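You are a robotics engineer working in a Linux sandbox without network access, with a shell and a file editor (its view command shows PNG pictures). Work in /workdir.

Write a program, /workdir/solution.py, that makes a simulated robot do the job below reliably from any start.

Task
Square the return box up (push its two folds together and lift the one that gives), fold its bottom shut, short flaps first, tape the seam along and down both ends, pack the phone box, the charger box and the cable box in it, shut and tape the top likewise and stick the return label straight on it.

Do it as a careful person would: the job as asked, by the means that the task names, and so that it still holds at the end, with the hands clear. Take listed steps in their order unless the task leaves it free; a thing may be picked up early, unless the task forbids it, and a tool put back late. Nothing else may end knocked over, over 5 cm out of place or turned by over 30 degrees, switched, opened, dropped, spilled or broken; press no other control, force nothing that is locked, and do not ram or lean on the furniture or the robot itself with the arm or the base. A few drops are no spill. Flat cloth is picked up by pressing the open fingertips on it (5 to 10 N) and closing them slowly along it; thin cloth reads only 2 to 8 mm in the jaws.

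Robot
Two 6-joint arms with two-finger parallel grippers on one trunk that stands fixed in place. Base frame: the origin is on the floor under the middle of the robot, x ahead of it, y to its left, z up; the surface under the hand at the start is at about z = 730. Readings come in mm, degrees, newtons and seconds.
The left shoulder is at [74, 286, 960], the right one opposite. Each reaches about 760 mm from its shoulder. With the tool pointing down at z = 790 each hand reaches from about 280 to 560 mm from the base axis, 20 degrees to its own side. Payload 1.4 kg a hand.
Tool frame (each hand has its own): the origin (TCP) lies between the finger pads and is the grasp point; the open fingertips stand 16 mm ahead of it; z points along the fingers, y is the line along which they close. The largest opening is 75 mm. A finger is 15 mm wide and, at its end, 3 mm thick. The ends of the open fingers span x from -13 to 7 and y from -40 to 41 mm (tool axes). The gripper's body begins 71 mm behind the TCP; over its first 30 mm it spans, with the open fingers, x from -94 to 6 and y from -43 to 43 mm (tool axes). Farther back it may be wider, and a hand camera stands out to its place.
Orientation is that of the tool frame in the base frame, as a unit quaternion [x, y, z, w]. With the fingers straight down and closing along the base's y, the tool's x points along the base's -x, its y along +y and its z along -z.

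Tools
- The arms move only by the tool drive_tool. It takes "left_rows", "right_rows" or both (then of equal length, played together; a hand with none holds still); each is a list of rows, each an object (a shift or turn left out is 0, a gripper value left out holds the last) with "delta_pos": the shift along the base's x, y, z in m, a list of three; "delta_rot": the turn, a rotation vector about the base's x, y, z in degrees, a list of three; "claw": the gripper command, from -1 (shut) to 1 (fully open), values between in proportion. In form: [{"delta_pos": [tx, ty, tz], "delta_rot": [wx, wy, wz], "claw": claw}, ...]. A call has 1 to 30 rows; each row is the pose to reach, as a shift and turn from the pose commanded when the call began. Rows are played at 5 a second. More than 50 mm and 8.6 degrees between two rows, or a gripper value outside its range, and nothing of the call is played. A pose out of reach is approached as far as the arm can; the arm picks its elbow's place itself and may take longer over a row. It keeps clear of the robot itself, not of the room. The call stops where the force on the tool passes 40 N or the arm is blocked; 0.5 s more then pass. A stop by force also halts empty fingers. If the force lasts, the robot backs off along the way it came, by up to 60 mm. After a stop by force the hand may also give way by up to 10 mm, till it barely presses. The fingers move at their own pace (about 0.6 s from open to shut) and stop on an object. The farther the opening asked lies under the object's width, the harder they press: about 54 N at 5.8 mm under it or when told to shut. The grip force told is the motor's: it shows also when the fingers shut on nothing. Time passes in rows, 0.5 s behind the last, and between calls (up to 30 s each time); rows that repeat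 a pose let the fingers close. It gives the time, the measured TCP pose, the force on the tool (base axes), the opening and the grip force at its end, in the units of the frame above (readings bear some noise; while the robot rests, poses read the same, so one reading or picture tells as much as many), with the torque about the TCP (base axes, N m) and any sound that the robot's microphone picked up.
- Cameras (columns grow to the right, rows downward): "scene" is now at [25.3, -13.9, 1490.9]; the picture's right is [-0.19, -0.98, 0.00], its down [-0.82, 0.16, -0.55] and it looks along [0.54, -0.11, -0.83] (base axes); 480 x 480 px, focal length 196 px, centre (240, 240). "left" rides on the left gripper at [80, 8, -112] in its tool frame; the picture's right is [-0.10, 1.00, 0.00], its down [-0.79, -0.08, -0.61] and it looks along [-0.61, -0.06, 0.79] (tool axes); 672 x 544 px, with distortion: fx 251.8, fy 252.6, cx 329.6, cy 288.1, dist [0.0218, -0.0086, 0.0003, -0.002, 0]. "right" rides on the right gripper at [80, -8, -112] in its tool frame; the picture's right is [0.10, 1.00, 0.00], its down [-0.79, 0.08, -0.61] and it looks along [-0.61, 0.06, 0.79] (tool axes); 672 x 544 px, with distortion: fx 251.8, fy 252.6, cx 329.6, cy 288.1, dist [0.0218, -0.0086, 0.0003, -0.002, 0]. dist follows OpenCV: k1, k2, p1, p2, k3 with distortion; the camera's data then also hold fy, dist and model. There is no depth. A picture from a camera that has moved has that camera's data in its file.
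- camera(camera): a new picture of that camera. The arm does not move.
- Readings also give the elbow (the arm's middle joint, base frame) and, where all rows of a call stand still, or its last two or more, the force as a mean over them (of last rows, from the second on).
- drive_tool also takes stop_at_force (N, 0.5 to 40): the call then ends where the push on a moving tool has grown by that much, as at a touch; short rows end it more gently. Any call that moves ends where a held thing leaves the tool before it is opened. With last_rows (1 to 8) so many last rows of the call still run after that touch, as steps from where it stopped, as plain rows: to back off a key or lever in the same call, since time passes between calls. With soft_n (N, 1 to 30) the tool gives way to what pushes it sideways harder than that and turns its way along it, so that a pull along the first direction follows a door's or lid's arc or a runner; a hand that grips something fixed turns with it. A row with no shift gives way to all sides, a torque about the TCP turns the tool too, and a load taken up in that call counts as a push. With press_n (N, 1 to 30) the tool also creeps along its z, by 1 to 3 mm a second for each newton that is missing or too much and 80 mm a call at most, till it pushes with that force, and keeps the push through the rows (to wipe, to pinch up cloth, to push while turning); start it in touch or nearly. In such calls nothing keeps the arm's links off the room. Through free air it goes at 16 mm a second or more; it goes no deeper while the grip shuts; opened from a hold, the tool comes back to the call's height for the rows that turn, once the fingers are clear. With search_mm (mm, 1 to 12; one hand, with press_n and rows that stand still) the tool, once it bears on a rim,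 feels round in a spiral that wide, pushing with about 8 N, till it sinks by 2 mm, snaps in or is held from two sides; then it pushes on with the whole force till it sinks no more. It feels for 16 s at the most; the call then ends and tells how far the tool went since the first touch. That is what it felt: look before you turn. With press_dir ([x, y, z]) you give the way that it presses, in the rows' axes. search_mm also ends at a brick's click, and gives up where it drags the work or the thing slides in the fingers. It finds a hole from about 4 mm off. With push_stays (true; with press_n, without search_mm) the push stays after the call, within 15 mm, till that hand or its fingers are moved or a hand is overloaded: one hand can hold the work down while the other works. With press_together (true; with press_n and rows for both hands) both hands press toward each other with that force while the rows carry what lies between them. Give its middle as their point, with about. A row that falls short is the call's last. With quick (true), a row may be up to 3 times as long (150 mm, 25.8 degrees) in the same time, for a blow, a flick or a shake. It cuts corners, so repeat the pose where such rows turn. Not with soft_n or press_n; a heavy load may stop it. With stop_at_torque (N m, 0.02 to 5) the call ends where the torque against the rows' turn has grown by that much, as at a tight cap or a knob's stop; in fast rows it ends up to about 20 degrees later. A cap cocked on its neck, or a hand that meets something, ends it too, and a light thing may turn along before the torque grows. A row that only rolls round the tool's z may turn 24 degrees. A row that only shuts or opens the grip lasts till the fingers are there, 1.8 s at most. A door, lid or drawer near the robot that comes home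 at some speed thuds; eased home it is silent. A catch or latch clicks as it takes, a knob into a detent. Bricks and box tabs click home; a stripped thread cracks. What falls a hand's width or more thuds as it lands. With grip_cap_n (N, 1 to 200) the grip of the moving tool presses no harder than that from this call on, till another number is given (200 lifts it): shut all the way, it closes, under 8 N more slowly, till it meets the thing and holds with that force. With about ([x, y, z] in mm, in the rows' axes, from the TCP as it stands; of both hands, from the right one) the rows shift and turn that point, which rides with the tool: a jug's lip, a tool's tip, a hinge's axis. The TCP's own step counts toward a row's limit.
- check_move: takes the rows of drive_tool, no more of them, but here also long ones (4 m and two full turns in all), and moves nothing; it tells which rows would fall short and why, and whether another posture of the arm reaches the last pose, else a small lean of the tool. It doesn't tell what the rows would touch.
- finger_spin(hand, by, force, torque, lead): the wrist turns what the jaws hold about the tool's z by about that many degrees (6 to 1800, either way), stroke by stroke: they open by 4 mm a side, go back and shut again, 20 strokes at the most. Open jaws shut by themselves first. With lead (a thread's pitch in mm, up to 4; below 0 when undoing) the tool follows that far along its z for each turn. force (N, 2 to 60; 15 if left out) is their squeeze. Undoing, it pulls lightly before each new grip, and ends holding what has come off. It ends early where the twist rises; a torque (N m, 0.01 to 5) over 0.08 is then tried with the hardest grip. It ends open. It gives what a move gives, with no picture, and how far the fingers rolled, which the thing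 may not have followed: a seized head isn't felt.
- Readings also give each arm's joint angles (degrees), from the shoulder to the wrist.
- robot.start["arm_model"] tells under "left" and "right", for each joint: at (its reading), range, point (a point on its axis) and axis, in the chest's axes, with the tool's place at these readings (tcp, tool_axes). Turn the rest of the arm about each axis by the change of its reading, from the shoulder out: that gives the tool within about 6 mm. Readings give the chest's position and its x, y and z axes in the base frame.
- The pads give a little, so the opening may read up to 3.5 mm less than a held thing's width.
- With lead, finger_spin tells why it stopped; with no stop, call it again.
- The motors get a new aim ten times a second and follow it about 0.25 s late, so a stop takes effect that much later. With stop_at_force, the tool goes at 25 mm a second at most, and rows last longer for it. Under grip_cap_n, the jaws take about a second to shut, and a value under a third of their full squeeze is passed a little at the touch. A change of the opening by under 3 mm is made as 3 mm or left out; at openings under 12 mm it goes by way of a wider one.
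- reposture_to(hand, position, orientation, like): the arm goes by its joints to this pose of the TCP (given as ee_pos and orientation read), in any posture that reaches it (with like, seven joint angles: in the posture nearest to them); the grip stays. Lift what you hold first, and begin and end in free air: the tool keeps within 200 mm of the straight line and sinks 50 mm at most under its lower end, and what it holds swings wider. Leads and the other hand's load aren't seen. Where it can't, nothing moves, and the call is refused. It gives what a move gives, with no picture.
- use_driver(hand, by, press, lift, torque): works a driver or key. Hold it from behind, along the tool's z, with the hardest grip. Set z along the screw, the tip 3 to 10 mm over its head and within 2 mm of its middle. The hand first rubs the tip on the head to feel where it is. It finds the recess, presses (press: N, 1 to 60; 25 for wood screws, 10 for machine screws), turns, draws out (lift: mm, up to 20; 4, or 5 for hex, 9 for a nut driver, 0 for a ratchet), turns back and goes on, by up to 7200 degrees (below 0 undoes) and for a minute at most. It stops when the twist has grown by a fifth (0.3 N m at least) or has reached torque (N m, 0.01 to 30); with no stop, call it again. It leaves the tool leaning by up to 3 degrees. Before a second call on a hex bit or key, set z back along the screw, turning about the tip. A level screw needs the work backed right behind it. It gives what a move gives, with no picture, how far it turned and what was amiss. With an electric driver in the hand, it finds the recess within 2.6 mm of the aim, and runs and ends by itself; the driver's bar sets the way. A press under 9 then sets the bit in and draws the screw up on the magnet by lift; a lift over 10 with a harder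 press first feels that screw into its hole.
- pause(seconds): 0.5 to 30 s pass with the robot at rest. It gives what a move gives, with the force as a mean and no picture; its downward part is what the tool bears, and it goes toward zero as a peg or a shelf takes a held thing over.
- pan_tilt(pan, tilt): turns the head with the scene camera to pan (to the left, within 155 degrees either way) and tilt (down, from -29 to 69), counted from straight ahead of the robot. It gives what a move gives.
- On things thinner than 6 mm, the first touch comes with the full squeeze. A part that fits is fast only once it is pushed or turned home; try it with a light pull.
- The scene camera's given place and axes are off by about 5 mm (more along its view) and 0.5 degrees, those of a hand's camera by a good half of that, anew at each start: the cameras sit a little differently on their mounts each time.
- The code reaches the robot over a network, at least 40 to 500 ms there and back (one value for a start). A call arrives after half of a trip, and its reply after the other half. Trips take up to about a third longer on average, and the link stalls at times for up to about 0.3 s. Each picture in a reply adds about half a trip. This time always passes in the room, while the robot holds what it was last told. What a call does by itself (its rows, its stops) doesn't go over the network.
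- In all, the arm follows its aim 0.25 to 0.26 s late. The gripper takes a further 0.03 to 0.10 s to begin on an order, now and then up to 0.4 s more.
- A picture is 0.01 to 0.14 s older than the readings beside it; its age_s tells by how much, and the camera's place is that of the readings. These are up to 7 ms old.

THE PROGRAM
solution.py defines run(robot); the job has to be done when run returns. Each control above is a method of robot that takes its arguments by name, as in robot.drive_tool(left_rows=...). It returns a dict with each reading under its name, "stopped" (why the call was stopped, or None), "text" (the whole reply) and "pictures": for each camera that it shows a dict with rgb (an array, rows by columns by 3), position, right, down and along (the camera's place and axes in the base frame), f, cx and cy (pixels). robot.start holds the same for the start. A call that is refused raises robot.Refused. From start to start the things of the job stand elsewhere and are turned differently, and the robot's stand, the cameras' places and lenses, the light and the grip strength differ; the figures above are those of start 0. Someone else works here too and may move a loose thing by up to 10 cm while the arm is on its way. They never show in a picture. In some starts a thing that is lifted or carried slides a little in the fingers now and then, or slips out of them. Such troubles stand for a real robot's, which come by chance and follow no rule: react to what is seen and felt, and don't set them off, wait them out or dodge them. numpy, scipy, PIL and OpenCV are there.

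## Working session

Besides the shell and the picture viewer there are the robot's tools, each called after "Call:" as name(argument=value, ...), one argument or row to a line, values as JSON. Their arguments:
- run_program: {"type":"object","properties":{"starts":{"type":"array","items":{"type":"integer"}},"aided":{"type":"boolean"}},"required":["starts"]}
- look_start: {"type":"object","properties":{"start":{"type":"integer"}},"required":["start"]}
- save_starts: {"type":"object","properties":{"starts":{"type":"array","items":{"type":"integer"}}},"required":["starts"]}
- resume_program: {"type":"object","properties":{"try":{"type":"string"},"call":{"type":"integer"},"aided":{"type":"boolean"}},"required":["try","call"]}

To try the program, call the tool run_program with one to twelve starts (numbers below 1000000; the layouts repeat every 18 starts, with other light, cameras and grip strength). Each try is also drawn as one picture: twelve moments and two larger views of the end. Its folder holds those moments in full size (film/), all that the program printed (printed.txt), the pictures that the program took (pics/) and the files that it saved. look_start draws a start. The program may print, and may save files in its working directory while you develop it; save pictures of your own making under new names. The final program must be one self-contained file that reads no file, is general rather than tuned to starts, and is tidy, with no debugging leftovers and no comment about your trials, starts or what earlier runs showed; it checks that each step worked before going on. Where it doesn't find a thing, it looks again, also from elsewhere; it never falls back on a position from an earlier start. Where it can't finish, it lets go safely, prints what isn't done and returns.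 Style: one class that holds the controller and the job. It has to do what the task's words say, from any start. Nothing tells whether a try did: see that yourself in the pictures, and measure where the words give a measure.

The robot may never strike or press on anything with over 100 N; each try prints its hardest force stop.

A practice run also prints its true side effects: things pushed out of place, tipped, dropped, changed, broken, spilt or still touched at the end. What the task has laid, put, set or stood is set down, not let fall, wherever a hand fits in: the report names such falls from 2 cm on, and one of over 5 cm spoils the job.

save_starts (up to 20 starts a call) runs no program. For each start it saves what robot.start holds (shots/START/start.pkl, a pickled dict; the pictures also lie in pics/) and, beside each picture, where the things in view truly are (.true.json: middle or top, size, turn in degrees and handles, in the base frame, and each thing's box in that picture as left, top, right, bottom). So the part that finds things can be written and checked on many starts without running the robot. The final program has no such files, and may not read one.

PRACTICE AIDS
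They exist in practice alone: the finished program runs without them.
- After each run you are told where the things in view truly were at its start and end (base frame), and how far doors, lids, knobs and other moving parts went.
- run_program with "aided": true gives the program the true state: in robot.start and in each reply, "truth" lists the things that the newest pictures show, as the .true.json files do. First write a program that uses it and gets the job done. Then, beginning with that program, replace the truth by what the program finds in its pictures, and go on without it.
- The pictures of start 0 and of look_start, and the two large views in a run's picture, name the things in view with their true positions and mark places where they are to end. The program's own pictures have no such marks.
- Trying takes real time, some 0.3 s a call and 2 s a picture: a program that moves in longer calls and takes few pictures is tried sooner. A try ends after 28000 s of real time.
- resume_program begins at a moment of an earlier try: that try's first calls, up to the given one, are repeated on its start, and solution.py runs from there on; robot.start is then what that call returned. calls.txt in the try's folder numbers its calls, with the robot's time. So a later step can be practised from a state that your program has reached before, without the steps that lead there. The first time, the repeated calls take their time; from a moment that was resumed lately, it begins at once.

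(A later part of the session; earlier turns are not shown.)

```bash
cd /workdir; cat src/a_geo.py src/b_things.py
```

```text
"""Square up, fold, tape, pack and label a return box with two soft arms.

Lengths are in mm, angles in degrees, forces in N, all in the base frame.
For the box, u runs along its long walls to the robot's right and w across them, away from it.
"""
import contextlib
import functools
import heapq
import itertools
from collections import Counter, namedtuple
from types import SimpleNamespace

import cv2
import numpy as np
from scipy.spatial.distance import cdist
from scipy.spatial.transform import Rotation

X, Y, Z = np.eye(3)
TABLE = 730.0

# ---------------------------------------------------------------- the robot
HANDS = ("left", "right")
CAMERAS = ("scene", *HANDS)
BASES = {"left": np.array([60, 300, 960.0]), "right": np.array([60, -300, 960.0])}
OTHER = {"left": "right", "right": "left"}
LIMITS = np.array([[-148, 173], [-88, 118], [20, 175], [-88, 88], [2, 178], [-118, 118]], float)
STIFFNESS = np.array([80, 80, 80, 10, 10, 10.0])      # N m per radian between command and reading
FLEX = np.array([0.0, 0.03, 0.03, 0.68, 0.5, 0.5])    # degrees per N m between reading and link
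OFFSETS = np.array([0, 0.3, -0.5, 1.2, 0, 0]), np.array([0.5, 0.4, 0.5, 2.3, 1.2, 2.2])    # of the readings: mean and spread
ZEROED = np.array([0, 36, 89, 53, 86, 2.0])           # the posture in which the offsets do not move the TCP
ZERO_ERROR = {"left": np.array([1.7, 1.9, 3.4]), "right": np.array([1.7, -1.9, 3.4])}
PARK = np.array([-38, -5, 85, 62, 90, 0.0])
WATCH = {"left": np.array([-18, 18, 111, 69, 30, 66.0]), "right": np.array([-41, 13, 88, 71, 56, -51.0])}
END_VIEW = np.array([-27, 14, 95, 43, 37, -98.0])
SURVEY = np.array([[14, 14, 93, 24, 70, -74], [8, 38, 57, 72, 47, 10], [-13, 37, 85, 67, 41, 34], [-7, 29, 95, 70, 50, 73],
                   [48, 21, 74, 70, 114, 82], [62, -6, 131, 9, 134, 83], [63, 5, 113, 70, 126, -84]], float)
OPEN = 75.0
TCP = np.zeros(3)
TIP = np.array([-3.0, 0, 16])
FINGER = np.array([(16, -13, 3), (-11, -23, 10), (-30, -42, 19), (-48, -68, 30), (-56, -90, 32), (-71, -94, 32)], float)
GRIPPER = np.array([(x, y, z, 0) for x in np.linspace(-94, 6, 6) for y in np.linspace(-43, 43, 5) for z in (-71, -87)]
                   + [(-44, 0, z, 32) for z in (-100, -125, -150, -175)]
                   + [(x, 0, -122, 6) for x in (0, 20, 40, 60)] + [(85, 0, -118, 21)], float)

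Spot = namedtuple("Spot", "point axes at opening push", defaults=(TIP, None, TCP))
Spot.__doc__ = "The tool, turned to axes, has its point `at` on `point` and exerts the force `push` there."


def unit(v):
    return np.asarray(v, float) / np.linalg.norm(v)


def cos(angle):
    return np.cos(np.radians(angle))


def sin(angle):
    return np.sin(np.radians(angle))


def heading(angle):
    return cos(angle) * X + sin(angle) * Y


def bearing(v):
    return np.degrees(np.arctan2(v[1], v[0]))


def wrap(angle, period=360):
    return (angle + period / 2) % period - period / 2


def near(state, goal, slack):
    """Whether a state (x, y, yaw) is within the slack (mm, degrees) of the goal."""
    return np.linalg.norm(state[:2] - goal[:2]) < slack[0] and abs(wrap(state[2] - goal[2])) <= slack[1]


def turned(rotvec):
    return Rotation.from_rotvec(np.radians(rotvec)).as_matrix()


def turn_of(matrix):
    return np.degrees(Rotation.from_matrix(matrix).as_rotvec())


def frame(z, x):
    """Axes with this z, and with x as near to the given one as may be."""
    z = unit(z)
    x = unit(x - (x @ z) * z)
    return np.column_stack([x, np.cross(z, x), z])


def pose_of(spot):
    return spot.point - spot.axes @ spot.at, spot.axes


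def moved(spot, shift=TCP, **changes):
    return spot._replace(point=spot.point + shift, **changes)


def above(spot, rise, back=0):
    """The spot raised and drawn back along the fingers, without its push."""
    return moved(spot, rise * Z - back * spot.axes[:, 2], push=TCP)


def stride(start, goal):
    """The shift and the turn that lead from one spot to another."""
    position, axes = pose_of(start)
    return goal.point - position - axes @ goal.at, turn_of(goal.axes @ axes.T)


def line(start, goal, count):
    """So many spots on the straight way from one spot to another."""
    shift, spin = stride(start, goal)
    return [Spot(goal.point - rest * shift, turned(-rest * spin) @ goal.axes, goal.at) for rest in np.arange(count)[::-1] / count]


def on(state, spot, height=TABLE):
    """A spot given in the axes of a thing with this state (x, y, yaw), in the base frame."""
    turn = turned(state[2] * Z)
    return spot._replace(point=turn @ spot.point + [*state[:2], height], axes=turn @ spot.axes, push=turn @ spot.push)


def riding(state, spot):
    """Likewise, with the tool keeping its axes as the thing turns."""
    return spot._replace(point=on(state, spot).point)


def arm_chain(base, q):
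    """Shoulder, elbow, knuckle, wrist and TCP, and the tool's axes, for one or many sets of joint angles."""
    side = np.sign(base[1])
    swing, shoulder, elbow, knuckle, yaw, roll = np.moveaxis(q, -1, 0)[..., None]
    out = cos(swing) * X - side * sin(swing) * Y

    def ray(angle):
        return sin(angle) * out + cos(angle) * Z

    pitch = shoulder + elbow + knuckle
    z = sin(yaw) * ray(pitch) - side * cos(yaw) * np.cross(Z, out)
    x = cos(roll) * ray(pitch + 90) - side * sin(roll) * np.cross(z, ray(pitch + 90))
    links = [base + 20 * out, 264 * ray(shoulder),
             245 * ray(shoulder + elbow) + 60 * ray(shoulder + elbow - 90), 74 * ray(pitch), 166.3 * z + 44 * x]
    return np.cumsum(np.stack(links, -2), -2), np.stack([x, np.cross(z, x), z], -1)


def tool_pose(base, q):
    points, axes = arm_chain(base, q)
    return points[..., 4, :], axes


def joints_for(base, position, axes):
    """Joint angles that give a pose of the TCP; NaN where it is out of reach."""
    side = np.sign(base[1])
    x, z = axes[:, 0], axes[:, 2]
    wrist = position - 166.3 * z - 44 * x - base
    out = heading(bearing(wrist))
    pitch = wrap(np.degrees(np.arctan2(z @ out, z[2])) - 135) + 135
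    far, high = wrist @ out - 20 - 74 * sin(pitch), wrist[2] - 74 * cos(pitch)
    upper, lower = 264.0, np.hypot(245, 60)
    stretch = (far ** 2 + high ** 2 - upper ** 2 - lower ** 2) / (2 * upper * lower)
    if abs(stretch) > 1:
        return np.full(6, np.nan)
    bend = np.degrees(np.arccos(stretch))
    shoulder = np.degrees(np.arctan2(far, high) - np.arctan2(lower * sin(bend), upper + lower * cos(bend)))
    elbow = bend + np.degrees(np.arctan2(60, 245))
    yaw = np.degrees(np.arcsin(np.clip(z[1] * out[0] - z[0] * out[1], -1, 1)))
    level = cos(pitch) * out - sin(pitch) * Z
    roll = np.degrees(np.arctan2(np.linalg.det([level, x, z]), level @ x))
    return np.array([-side * bearing(wrist), shoulder, elbow, pitch - shoulder - elbow, 90 + side * yaw, -side * roll])


def joint_room(q):
    """How far the joint nearest to its end is from it."""
    return np.nan_to_num(np.minimum(q - LIMITS[:, 0], LIMITS[:, 1] - q).min(-1), nan=-99)


def joint_torques(hand, q, loads):
    """Torques (N m) that forces at points of the tool, given as (point, force), put on the joints."""
    (shoulder, elbow, knuckle, wrist, tcp), axes = arm_chain(BASES[hand], q)
    side = np.sign(BASES[hand][1])
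    across = heading(90 - side * q[0])
    pivots = np.array([BASES[hand], shoulder, elbow, knuckle, wrist, wrist])
    spins = np.array([-side * Z, across, across, across, -side * unit(np.cross(across, wrist - knuckle)), -side * axes[:, 2]])
    moment = sum((np.cross(tcp + axes @ at - pivots, force) for at, force in loads), np.zeros((6, 3)))
    return (spins * moment).sum(1) / 1000


def flex(hand, q, loads):
    """How far the links bend beyond the readings under the gripper's weight and these loads."""
    return FLEX * joint_torques(hand, q, loads + [(np.array([-44, 0, -96.0]), -9 * Z)])


def hand_balls(opening):
    """The gripper as balls (x, y, z, radius) in the tool's axes."""
    balls = []
    for z in (16, 7, -2, -11, -20, -30, -40, -48, -56, -68):
        back, thick = (np.interp(-z, -FINGER[:, 0], FINGER[:, i]) for i in (1, 2))
        for x in np.linspace(back, 6, 2 + int((6 - back) / 24)):
            balls += [(x, s * (opening / 2 + t), z, 0) for s in (1, -1) for t in (0, thick)]
    return np.vstack([balls, GRIPPER])


def arm_balls(base, q, balls):
    """The given balls of the hand and those of the arm's links in the base frame."""
    points, axes = arm_chain(base, q)
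    on_hand = points[..., 4:, :] + balls[:, :3] @ np.swapaxes(axes, -1, -2)
    place = np.r_[0.2:1:0.2, 1:2.01:0.125, 2.5, 3]
    share = np.maximum(0, 1 - np.abs(place[:, None] - np.arange(5)))
    radii = np.r_[balls[:, 3], np.interp(place, (0, 1, 1.3, 2, 3), (44, 52, 52, 40, 36))]
    centres = np.concatenate([on_hand, share @ points], -2)
    return np.concatenate([centres, np.broadcast_to(radii[:, None], centres.shape[:-1] + (1,))], -1)


def apart(one, other):
    """The least distance from one or many sets of balls (..., n, 4) to another set."""
    distance = (cdist(one[..., :3].reshape(-1, 3), other[:, :3]) - other[:, 3]).min(1)
    return (distance.reshape(one.shape[:-1]) - one[..., 3]).min(-1)


def block(centre, size, axes=np.eye(3)):
    return np.asarray(centre, float), axes, np.asarray(size, float) / 2


def gap(balls, blocks):
    """The least distance from the balls (..., n, 4) to any of the blocks; below zero inside."""
    least = np.full(balls.shape[:-2], 999.0)
    for centre, axes, half in blocks:
        d = np.abs((balls[..., :3] - centre) @ axes) - half
        away = np.sqrt((np.maximum(d, 0) ** 2).sum(-1)) + np.minimum(d.max(-1), 0) - balls[..., 3]
        least = np.minimum(least, away.min(-1))
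    return least


TRUNK = [block((45, 0, 867), (250, 880, 44)), block((0, 0, 1200), (120, 120, 600))]
TABLE_TOP = block((500, 0, TABLE - 100), (2000, 3000, 200))


# ---------------------------------------------------------------- the things
ITEMS = {"phone": np.array([138, 58, 30.0]), "charger": np.array([70, 50, 34.0]), "cable": np.array([85, 46, 26.0])}
LABEL_HEIGHT = 805.0
LABEL_OFFSET = 20    # from the seam to the middle of the stuck label
# How a thing differs from the table in log(red / green), log(blue / green) and log(green), scaled to about one.
COLOURS = {"box": (1.8, -1.8, 0), "phone": (3, -3, 1.2), "label": (0, 0, 3.5), "leaflet": (1, -1, 4), "charger": (-1.6, 1.6, 0),
           "cable": (0.5, -1.2, 0), "gun": (1.6, 1.6, 0), "roll": (3, -3, 0), "sticker": (-1.2, 1.2, 1)}
LIES = {**dict.fromkeys(ITEMS, (0, 1, 2)), "gun": (0, 1, 2, 3)}    # an item flat, on a side or on an end; the gun as below
# The tape gun as given, overturned, on its back or on its roller: where its middle is, its roll and its pitch.
GUN_LIES = ((29 * Z, 0, 0), (23 * Z, 180, 0), (49 * Z - 33 * X, -90, -21), (45 * Z - 31 * X, 90, 6.5))
GRID = np.stack(np.meshgrid(np.arange(150, 1000, 4.0), np.arange(-950, 600, 4.0), 0, indexing="ij"), -1)[:, :, 0]
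FLAPS = ("left", "right", "near", "far")
FOLDS = ((0, 0, 0, 0), (0, 55, 0, 0), (55, 55, 0, 0), (85, 85, 42, 0), (85, 85, 42, 42), (90, 90, 90, 90))
LEANING = 25         # a flap that stays in by more than this is creased
FITS = 0.55          # the share of a thing's outline that the pictures must bear out
TRIES = 7
# Width in the jaws, squeeze, weight and centre of mass.
GRIPS = {"phone": (58, 20, 2.0, 15 * Z), "charger": (49.5, 20, 0.8, 17 * Z), "cable": (45.5, 20, 0.6, 13 * Z), "gun": (22, 200, 5.0, np.array([10, -5, 29.0]))}
# How an item is held to go into the box (pitch, offset) and where it goes (u, w, headings of the tool's x, height).
PACKING = {"phone": (16, 24, 0, 0, (0, 180), 8), "charger": (0, 16, -29, -10, (-90,), 38), "cable": (0, 22, 29, -5, (-90,), 38)}
ROLLER = np.array([140.5, -49.5, 29])
HOVER = 75.0
ASIDE = 170          # the work keeps to the right of this y
# Where the arms can do each piece of the work (x, y, yaw).
SQUARING, SQUARED = np.array([425, -140, -86.0]), np.array([418, -45, -86.0])
FOLDING, TAPING = np.array([480, -212, -64.0]), np.array([424, -152, -49.0])
LYING, FILLING = np.array([470, -130, -75.0]), np.array([355, -5, -119.0])
GUN_STAND = np.array([390, -543, 47.0])


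def placed(parts, origin, axes):
    return [(origin + axes @ centre, axes @ turn, half) for centre, turn, half in parts]


def balls_of(parts):
    """Points on the edges and faces of blocks, as balls without a radius."""
    points = np.vstack([centre + np.array(list(itertools.product(*[np.linspace(-h, h, 2 + int(h / 25)) if h > 3 else [0] for h in half]))) @ axes.T
                        for centre, axes, half in parts])
    return np.c_[points, np.zeros(len(points))]


def board(start, along, length, across, width, outward):
    """A panel of card, from the middle of one edge of its inner face."""
    return block(start + along * length / 2 + 2 * outward, (length, width, 4), np.column_stack([along, across, outward]))


def box_parts(skew, flaps, far_end):
    """The box about its middle: x along the long walls, z toward the end whose flaps are given."""
    short, slant = cos(skew) * X + sin(skew) * Y, sin(skew) * X - cos(skew) * Y
    walls = [(-95 * X, -slant, short, 140, 42), (95 * X, slant, short, 140, 42), (-70 * short, -Y, X, 190, 46), (70 * short, Y, X, 190, 46)]
    parts = [board(middle - height * Z, Z, 2 * height, across, width, out) for middle, out, across, width, height in walls]
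    for end, angles in ((Z, flaps), (-Z, [far_end] * 4)):
        for (middle, out, across, width, height), angle in zip(walls, angles):
            along, outward = cos(angle) * end - sin(angle) * out, cos(angle) * out + sin(angle) * end
            parts.append(board(middle + 2 * (out - outward) + height * end, along, 70, across, width - 2, outward))
    return parts


def gun_parts(whole, lie):
    """The tape gun about its middle, lying on its side: its handle with the red hub or with the roll and its plate, or all of it."""
    def disc(height, width, thick):
        return [block((32, 8.5, height), (width, 0.268 * width, thick), turned(angle * Z)) for angle in range(0, 180, 30)]

    handle = [block((-92, -17, 0), (122, 22, 34))]
    if whole:
        return handle + [block((32, 8.5, 0), (100, 100, 58), turned(angle * Z)) for angle in (0, 45)] + [block((115, -38, 0), (76, 50, 58))]
    plate = [block(centre, size, turned(angle * Z)) for centre, size, angle in
             (((12, -6, -26), (108, 62, 2), 0), ((86, -40, -26), (100, 16, 2), -4), ((88, -20, -26), (88, 30, 2), -38))]
    return handle + (disc(1, 104, 50) + plate + [block((132, -48, 1), (22, 22, 48))] if lie else disc(27, 72, 1))


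def shape(name, whole, lie=0):
    """Blocks about the place on the table under a thing: what shows of it in its colour, or all of it."""
    if name == "gun":
        middle, roll, pitch = GUN_LIES[lie]
        return placed(gun_parts(whole, lie), middle, turned(roll * X) @ turned(pitch * Z))
    if name == "leaflet":
        return [block((0, -31, 132), (420, 3, 295), turned(-26 * X))]
    if name == "feeder":
        return [block((0, 26, 37), (120, 118, 74))]
    if name == "label":
        return [block((0, 0, LABEL_HEIGHT - TABLE), (76, 114, 0.4))] + shape("feeder", whole) * whole
    if name == "sticker":
        return [block((0, 0, 97), (114, 76, 0.4))]
    size = ITEMS[name][[[0, 1, 2], [0, 2, 1], [1, 2, 0]][lie]]
    return [block(size[2] * Z, (*size[:2], 0.4))] if name == "phone" and not whole and not lie else [block(size[2] / 2 * Z, size)]


def item_grasp(name, flip, pitch, lean, off):
    """A grasp from above across an item, in its own axes."""
    _, width, height = ITEMS[name]
    x, opening = heading(flip), min(OPEN, width + 22)
    tip = max(height - 19, 6 + opening / 2 * sin(abs(lean)) + 10 * sin(abs(pitch)))
    return Spot((off + 16 * sin(pitch)) * x + tip * Z, turned(lean * x) @ frame(-Z, x) @ turned(pitch * Y), 16 * Z, opening)


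def gun_grasp(along, flip, pitch, lean):
    """A grasp from above across the tape gun's handle, in the gun's own axes."""
    return Spot(np.array([along, -17, 25 + 30 * sin(abs(lean))]), turned(lean * X) @ frame(-Z, heading(flip)) @ turned(pitch * Y), TCP, 60)


def hoisting(flip, pitches, width, lie):
    """Spots, in the tape gun's axes, that raise it by its handle's end, on an arc so wide, till it hangs."""
    arc = [(0, 0, 0)] + [(angle, 272 * sin(angle) - 25, 1.5) for angle in (16, 33, 50, 66)] + [(66, 290, 5)]
    return [moved(gun_grasp(-128, flip, np.interp(angle, (0, 66), pitches), 0), width * (1 - cos(angle)) * X + rise * Z + lie * (34 * Y - 2 * Z), push=bear * Z)
            for angle, rise, bear in arc]


def short_spot(side, angle, away=0, rho=57, force=0, lean=None):
    """Closed fingertips on the outside of a short flap (-1 left, 1 right), from the middle of the box's rim."""
    along, normal = cos(angle) * Z - side * sin(angle) * X, sin(angle) * Z + side * cos(angle) * X
    tilt, lean = np.interp(angle, (15, 70), (80, 50)), lean or np.interp(angle, (25, 80), (0.15, 0.03))
    axes = frame(lean * Y - Z if side > 0 else sin(tilt) * X - cos(tilt) * Z, -Y)
    return Spot(95 * side * X - 48 * Y + rho * along + (5 + away) * normal, axes, TIP, 0, -force * normal)


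def long_spot(side, angle):
    """Fingers round the left end of a long flap (-1 near, 1 far), from the middle of the box's rim."""
    along = cos(angle) * Z - side * sin(angle) * Y
    return Spot(72 * side * Y - 89 * X + 4 * Z + 54 * along, frame(cos(18) * X - sin(18) * along, -along), TCP, 45)


def sheet_spot(ahead, rise, pitch, swivel, opening=0):
    """Fingers over and under the near end of a sheet that lies along x."""
    return Spot(ahead * X + rise * Z, turned(pitch * Y) @ frame(heading(swivel), heading(swivel + 90)), TIP, opening)


def peeling(label, swivel):
    """Spots that lead onto the label's free end (four) and then draw it off its feeder."""
    path = ((-50, 60), (-25, 0), (-20, 0), (18, 0), (13, 10), (-12, 20), (-45, 28), (-65, 50), (-65, 115))
    return [on(label + [0, 0, 90], sheet_spot(ahead - 57, rise, 10, swivel, 22 * (i < 4)), LABEL_HEIGHT) for i, (ahead, rise) in enumerate(path)]


def laying(swivel):
    """Spots, from the middle of the box's rim, that let the hanging label down on the top (six) and then come out from under it."""
    path = ((-41, 106, 8), (-31, 66, 8), (-31, 39, 8), (-35, 28, 14), (-38, 18, 21), (-39, 11, 26),
            (-39, 17, 26), (-49, 18, 26), (-61, 20, 26), (-81, 24, 26), (-110, 46, 26), (-110, 100, 26))
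    return [moved(sheet_spot(*pose, swivel, 13 * (i > 5)), LABEL_OFFSET * Y) for i, pose in enumerate(path)]


def dab(ahead, aside, rise=0, force=0):
    """Closed fingertips on the stuck label, from the middle of the box's rim."""
    return Spot(np.array([ahead, LABEL_OFFSET + aside, 6.0 + rise]), frame(0.35 * Y - 0.05 * X - Z, -Y), TIP, 0, -force * Z)


# ---------------------------------------------------------------- pictures
def project(view, eye, points):
    """Pixels of points for a camera at eye (position, axes)."""
    local = (points - eye[0]) @ eye[1]
    depth = np.maximum(local[..., 2], 1.0)
    x, y = np.clip(local[..., 0] / depth, -2, 2), np.clip(local[..., 1] / depth, -2, 2)
    k1, k2, p1, p2 = view.dist[:4]
    r = x * x + y * y
    gain = 1 + k1 * r + k2 * np.minimum(r, 4) ** 2
    return np.stack([x * gain + 2 * p1 * x * y + p2 * (r + 2 * x * x), y * gain + p1 * (r + 2 * y * y) + 2 * p2 * x * y], -1) * view.focal + view.centre


def sample(image, pixels):
    """The image at the pixels; NaN outside of it."""
    flat = pixels.reshape(-1, 2).astype(np.float32)
    padded = np.concatenate([flat, np.zeros((-len(flat) % 1024 or 1024, 2), np.float32)]).reshape(-1, 1024, 2)
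    values = cv2.remap(image, padded, None, cv2.INTER_LINEAR, borderValue=(np.nan,) * 3)
    return values.reshape(-1, *image.shape[2:])[:len(flat)].reshape(pixels.shape[:-1] + image.shape[2:])


def first_hits(origin, points, parts):
    """For each point and part, how far past the point the ray to it enters the part; inf if it never does."""
    centres, axes, halves = map(np.array, zip(*parts))
    distance = np.linalg.norm(points - origin, axis=1, keepdims=True)
    ray = np.einsum("nk,mkj->nmj", (points - origin) / distance, axes) + 1e-12
    start = np.einsum("mk,mkj->mj", origin - centres, axes)
    a, b = (-halves - start) / ray, (halves - start) / ray
    enter, leave = np.minimum(a, b).max(-1), np.maximum(a, b).min(-1)
    return np.where((enter < leave) & (enter > 0), enter - distance, np.inf)


def outline(parts, others, origin, spacing):
    """Points where the parts stand out against what is behind them, seen from origin, spacing radians apart."""
    owner, local, along = [], [], []
    for index, (centre, axes, half) in enumerate(parts):
        seen_from = (origin - centre) @ axes
        for a in np.flatnonzero(half > 6):
            b, c = (a + 1) % 3, (a + 2) % 3
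            for signs in itertools.product((-1, 1), repeat=2):
                if (signs[0] * seen_from[b] > half[b]) != (signs[1] * seen_from[c] > half[c]):
                    count = 2 + int(2 * half[a] * np.hypot(seen_from[b], seen_from[c]) / (seen_from @ seen_from) / spacing)
                    edge = np.empty((count, 3))
                    edge[:, a], edge[:, [b, c]] = np.linspace(-1, 1, 2 * count + 1)[1::2] * (half[a] - 2), signs * half[[b, c]]
                    owner, local, along = owner + [index] * count, local + list(edge), along + [axes[:, a]] * count
    marks = SimpleNamespace(owner=np.array(owner), local=np.array(local))
    points = points_of(marks, parts)
    out = np.cross(points - origin, along)
    out *= np.sign(((points - np.array([part[0] for part in parts])[owner]) * out).sum(1))[:, None] / np.linalg.norm(out, axis=1, keepdims=True)
    behind = first_hits(origin, points + 4 * out, parts).min(1)
    keep = (first_hits(origin, points, parts + others).min(1) > -1.5) & (behind > 15)
    return SimpleNamespace(owner=marks.owner[keep], local=marks.local[keep], points=points[keep], out=out[keep], outer=np.isinf(behind[keep]))


def points_of(marks, parts):
    centres, axes, _ = map(np.array, zip(*parts))
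    return centres[marks.owner] + np.einsum("nij,nj->ni", axes[marks.owner], marks.local)


def contrast(view, colour, inner, outer):
    """How much more of the colour the inner pixels have than the outer ones, up to 1; NaN where unseen."""
    return np.clip((sample(view.tones, inner) - sample(view.tones, outer)) @ colour, -0.5, 1)


def find_edges(view, colour, pixels, normals, outer, reach):
    """How far along each normal the picture shows the edge, and how clear it is (0 to 1)."""
    steps = np.arange(-reach - 1.5, reach + 1.6, 0.5)
    across = pixels[:, None] + steps[:, None] * normals[:, None]
    rgb, tone = sample(view.rgb, across), sample(view.tones, across) @ colour
    slope = np.linalg.norm(rgb[:, 4:-2] - rgb[:, 2:-4], axis=-1) / (rgb[:, 3:-3].sum(-1) + 60)
    likely = np.where(outer[:, None], np.clip(1.6 * (tone[:, :-6] - tone[:, 6:]), 0.02, 1), 0.5)
    slope, steps, rows = np.nan_to_num(slope), steps[3:-3], np.arange(len(pixels))
    peak = np.pad((slope[:, 1:-1] >= slope[:, :-2]) & (slope[:, 1:-1] > slope[:, 2:]), ((0, 0), (1, 1)))
    merit = np.nan_to_num(peak * np.sqrt(slope / 0.02) * likely)
    best = (merit * np.exp(-0.5 * (steps / reach) ** 2)).argmax(1).clip(1, len(steps) - 2)
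    before, here, after = (slope[rows, best + i] for i in (-1, 0, 1))
    fine = np.clip(0.25 * (after - before) / np.maximum(2 * here - before - after, 1e-9), -0.25, 0.25)
    return steps[best] + fine, np.where(np.isnan(tone).any(1), np.nan, np.minimum(merit[rows, best], 1))
```

```bash
cd /workdir; cat src/c_ctl.py
```

```text
class Packer:
    """The controller and the job. A step that goes wrong raises RuntimeError."""

    def __init__(self, robot):
        self.robot = robot
        self.now = robot.start
        self.offsets = {hand: np.zeros(6) for hand in HANDS}
        self.mounts = {camera: np.zeros(6) for camera in CAMERAS}
        self.opening = {hand: self.width(hand) for hand in HANDS}
        self.held = dict.fromkeys(HANDS)
        self.command, self.aim, self.give = {}, {}, {}
        self.things = {}
        self.homes = {}
        self.lie = Counter()
        self.table = TABLE_TOP
        self.stance = "lying"
        self.at_rest = self.surveyed = self.bottom_shut = self.sealed = self.labelled = False
        self.swivel = None
        self.elbow_room = 30
        self.heard = []
        self.lagged = Counter()
        self.trim = np.zeros(3)
        self.random = np.random.default_rng(0)

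    # ------------------------------------------------------------ readings
    def width(self, hand):
        return self.now[hand + "_gripper_width"]

    def reading(self, hand):
        return np.array(self.now[hand + "_ee_pos"], float), Rotation.from_quat(self.now[hand + "_orientation"]).as_matrix()

    def read_joints(self, hand):
        return np.delete(np.array(self.now[hand + "_joint angles"], float), 2)

    def weights(self, hand):
        held = self.held[hand]
        return [(held.centre, -held.weight * Z)] if held else []

    def base(self, hand):
        """Where an arm with these offsets must be mounted to move as this one does."""
        (read, true), _ = tool_pose(BASES[hand], ZEROED + np.outer((0, 1), self.offsets[hand]))
        return BASES[hand] + read - true + ZERO_ERROR[hand]

    def joints(self, hand):
        """The true joint angles."""
        q, aim = self.read_joints(hand), self.aim[hand]
        return q + self.offsets[hand] + flex(hand, q, self.weights(hand) + [(aim.at, -aim.push)])

    def joints_at(self, hand, spot):
        return joints_for(self.base(hand), *pose_of(spot))

    def leeway(self, hand, spot):
        """How far from their ends the joints are with the tool at the spot."""
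        return joint_room(self.joints_at(hand, spot) - self.offsets[hand])

    def tool(self, hand, q=None):
        """The true pose of the TCP, now or at other joint angles."""
        return tool_pose(self.base(hand), self.joints(hand) if q is None else q)

    def where(self, hand, at=TIP):
        position, axes = self.tool(hand)
        return position + axes @ at

    def miss(self, hand):
        """From the aim to where that point of the tool has got to."""
        return self.where(hand, self.aim[hand].at) - self.aim[hand].point

    # ------------------------------------------------------------ motion
    def rebase(self):
        """Take the arms' present poses as their commands."""
        for hand in HANDS:
            position, axes = self.reading(hand)
            try:
                self.now = self.robot.reposture_to(hand=hand, position=position.tolist(), orientation=Rotation.from_matrix(axes).as_quat().tolist(),
                                                   like=list(self.now[hand + "_joint angles"]))
            except self.robot.Refused:
                pass
            self.command[hand] = position, axes
            q = joints_for(BASES[hand], position, axes)
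            self.give[hand] = self.offsets[hand] + flex(hand, q, self.weights(hand))
            self.aim[hand] = Spot(*self.tool(hand, q + self.give[hand]), TCP)

    def give_at(self, hand, spot):
        """True joint angles less those to command, so that the soft arm holds the spot with its push."""
        q = self.joints_at(hand, spot)
        loads = self.weights(hand) + [(spot.at, -spot.push)]
        return self.offsets[hand] + flex(hand, q, loads) + np.degrees(joint_torques(hand, q, loads) / STIFFNESS)

    def go(self, step=30.0, turn=6.0, rows=1, **paths):
        """Lead one hand or both in straight lines through a spot or a list of them."""
        paths = {hand: path if isinstance(path, list) else [path] for hand, path in paths.items()}
        commands = {hand: [] for hand in paths}
        last = {hand: (self.aim[hand], self.give[hand], self.opening[hand]) for hand in paths}
        for index in range(max(map(len, paths.values()))):
            goals = {hand: path[min(index, len(path) - 1)] for hand, path in paths.items()}
            strides = np.linalg.norm([stride(last[hand][0], spot) for hand, spot in goals.items()], axis=-1)
            count = max(rows, int(np.ceil((strides / [step, turn]).max())))
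            for hand, spot in goals.items():
                start, give0, opening0 = last[hand]
                way = [self.joints_at(hand, between) for between in line(start, spot, count)]
                if np.isnan(way).any() or self.leeway(hand, spot) < -1:
                    raise RuntimeError(f"the {hand} hand cannot reach its aim")
                give, opening = self.give_at(hand, spot), opening0 if spot.opening is None else spot.opening
                for t, q in zip(np.arange(1, count + 1) / count, way):
                    commands[hand].append((*tool_pose(BASES[hand], q - give0 - t * (give - give0)), opening0 + t * (opening - opening0)))
                last[hand] = spot, give, opening
        self.play(commands)
        for hand in paths:
            self.aim[hand], self.give[hand], self.opening[hand] = last[hand]

    def play(self, commands, **options):
        """Send commanded poses and openings as rows, splitting steps that are too long for one."""
        rows = {hand: [] for hand in commands}
        for poses in zip(*commands.values()):
            before = [row[-1] if row else self.command[hand] for hand, row in rows.items()]
            steps = [(b[0] - a[0], turn_of(b[1] @ a[1].T)) for a, b in zip(before, poses)]
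            count = 1 + int(max(max(np.linalg.norm(shift) / 48, np.linalg.norm(spin) / 8.3) for shift, spin in steps))
            for row, a, b, (shift, spin) in zip(rows.values(), before, poses, steps):
                row += [(a[0] + t * shift, turned(t * spin) @ a[1], b[2]) for t in np.arange(1, count + 1) / count]
        for first in range(0, max(map(len, rows.values())), 30):
            call = {}
            for hand, row in rows.items():
                position, axes = self.command[hand]
                call[hand + "_rows"] = [{"delta_pos": ((p - position) / 1000).tolist(), "delta_rot": turn_of(a @ axes.T).tolist(),
                                         "claw": float(np.clip(2 * opening / OPEN - 1, -1, 1))} for p, a, opening in row[first:first + 30]]
                self.command[hand] = row[first:first + 30][-1][:2]
            self.now, self.at_rest = self.robot.drive_tool(**call, **options), False
            self.heard += str(self.now.get("heard", "")).replace(",", " ").split()
            trouble = self.now["stopped"] or next((key for key in self.now if "out of reach" in key), None)
            if trouble:
                for hand in HANDS:
                    if "left the tool" in trouble and hand + " hand" in trouble:
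                        self.lose(hand)
                self.elbow_room += 8 * ("other arm" in self.now["text"])
                self.rebase()
                raise RuntimeError(trouble)

    def lose(self, hand):
        """Take what the hand held to lie under it."""
        held = self.held[hand]
        if held:
            position, axes = self.tool(hand)
            self.things[held.name] = np.array([*(position + axes @ held.origin)[:2], bearing(axes @ held.axes[:, 0])])
            self.held[hand] = None

    def grip(self, hand, opening, force=200):
        """Work the fingers with the arm still, and give the width they come to."""
        self.opening[hand] = opening
        self.play({hand: [(*self.command[hand], opening)] * (3 if opening else 6)}, grip_cap_n=force)
        return self.width(hand)

    def shift(self, hand, by, **options):
        """Move straight on from the aim and stop pushing."""
        self.go(**{hand: moved(self.aim[hand], by, push=TCP, opening=None)}, **options)

    # ------------------------------------------------------------ finding a way
    def balls(self, hand, opening=None):
        balls = hand_balls(self.opening[hand] if opening is None else opening)
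        return np.vstack([balls, self.held[hand].balls]) if self.held[hand] else balls

    def carried(self):
        return [held.name for held in self.held.values() if held]

    def obstacles(self, but=()):
        return [part for name in self.things if name not in (*but, *self.carried()) for part in self.parts(name, whole=True)]

    def clearance(self, hand, q, balls, blocks):
        """Room between the arm at joint angles q (n, 6) and the blocks, the table, the trunk and the other arm."""
        mine = arm_balls(self.base(hand), q, balls)
        theirs = arm_balls(self.base(OTHER[hand]), self.joints(OTHER[hand]), self.balls(OTHER[hand]))
        return np.minimum(gap(mine, blocks + TRUNK + [TABLE_TOP]), apart(mine, theirs) - self.elbow_room)

    def route(self, hand, start, goal, balls, blocks):
        """Joint angles along the shortest way found that keeps clear of everything."""
        base, ends = self.base(hand), np.array([start, goal])
        ends_room, ends_balls = self.clearance(hand, ends, balls, blocks), arm_balls(base, ends, balls[::16])[..., :3]

        def free(q, room):
            off = np.linalg.norm(arm_balls(base, q, balls[::16])[:, None, :, :3] - ends_balls, axis=-1).max(-1)
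            return self.clearance(hand, q, balls, blocks) >= np.minimum(room, (ends_room - 2 + 0.12 * off).min(-1))

        def length(a, b):
            return np.linalg.norm((b - a) * [9, 9, 7, 4.5, 3.5, 3], axis=-1)

        def between(a, b):
            return np.linspace(a, b, 2 + int(length(a, b) / 22))

        if free(between(start, goal), 35).all():
            return ends
        lifts = [joints_for(base, p + rise * Z - back * axes[:, 2], axes) for p, axes in zip(*tool_pose(base, ends))
                 for rise, back in ((50, 0), (120, 0), (200, 0), (0, 70), (60, 70))]
        for room, spread in ((35, 1.0), (22, 1.3), (12, 1.6)):
            loose = start + self.random.uniform(-0.1, 1.1, (60, 1)).clip(0, 1) * (goal - start)
            loose += spread * self.random.normal([0, -12, -4, 0, 0, 0], [12, 12, 14, 20, 14, 18], (60, 6))
            nodes = np.vstack([lifts, loose])
            nodes = nodes[joint_room(nodes - self.offsets[hand]) > 6]
            nodes = np.vstack([ends, nodes[free(nodes, room)]])
            queue, reached = [(0.0, 0.0, (0,))], set()
            while queue:
                _, cost, way = heapq.heappop(queue)
                if way[-1] in reached or len(way) > 1 and not free(between(*nodes[list(way[-2:])]), room).all():
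                    continue
                if way[-1] == 1:
                    return nodes[list(way)]
                reached.add(way[-1])
                for i in set(range(len(nodes))) - reached:
                    further = cost + length(nodes[way[-1]], nodes[i]) + 40
                    heapq.heappush(queue, (further + length(nodes[i], goal), further, way + (i,)))
        raise RuntimeError(f"no free way for the {hand} hand")

    def travel(self, hand, spot, but=()):
        """Bring the hand to the spot through free air, round whatever is in the way."""
        if self.leeway(hand, spot) < 0:
            raise RuntimeError(f"the {hand} hand cannot reach its aim")
        opening = self.opening[hand] if spot.opening is None else spot.opening
        start, goal = self.joints_at(hand, self.aim[hand]), self.joints_at(hand, spot)
        way = self.route(hand, start, goal, self.balls(hand, max(opening, self.opening[hand])), self.obstacles(but))
        spots = []
        for a, b in zip(way, way[1:]):
            positions, axes = self.tool(hand, np.linspace(a, b, 9))
            count = 1 + int(max(np.linalg.norm(np.diff(positions, axis=0), axis=1).max() / 34,
                                np.linalg.norm(turn_of(axes[1:] @ axes[:-1].transpose(0, 2, 1)), axis=1).max() / 7) * 8)
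            spots += [Spot(*self.tool(hand, a + t * (b - a)), TCP) for t in np.r_[1:count + 1, count] / count]
        spots[-1] = spot
        self.go(step=48, turn=8.3, **{hand: spots})

    def assume(self, hand, q):
        if np.abs(self.joints(hand) - q).max() > 4:
            self.travel(hand, Spot(*self.tool(hand, q), TCP))

    def park(self, *hands):
        for hand in hands or HANDS:
            self.assume(hand, PARK)

    def watch(self, *hands):
        """Hold the hands aside with their cameras on the work."""
        for hand in hands or HANDS:
            self.assume(hand, WATCH[hand])

    def can_reach(self, hand, spots, blocks, margin=5):
        """Whether the arm can hold each of the spots, clear of its joints' ends and of the blocks."""
        base = self.base(hand)
        q = np.array([joints_for(base, *pose_of(spot)) for spot in spots])
        return (joint_room(q - self.offsets[hand]).min() > margin
                and gap(arm_balls(base, q, hand_balls(spots[0].opening)), blocks + TRUNK + [TABLE_TOP]).min() > margin - 1)
```

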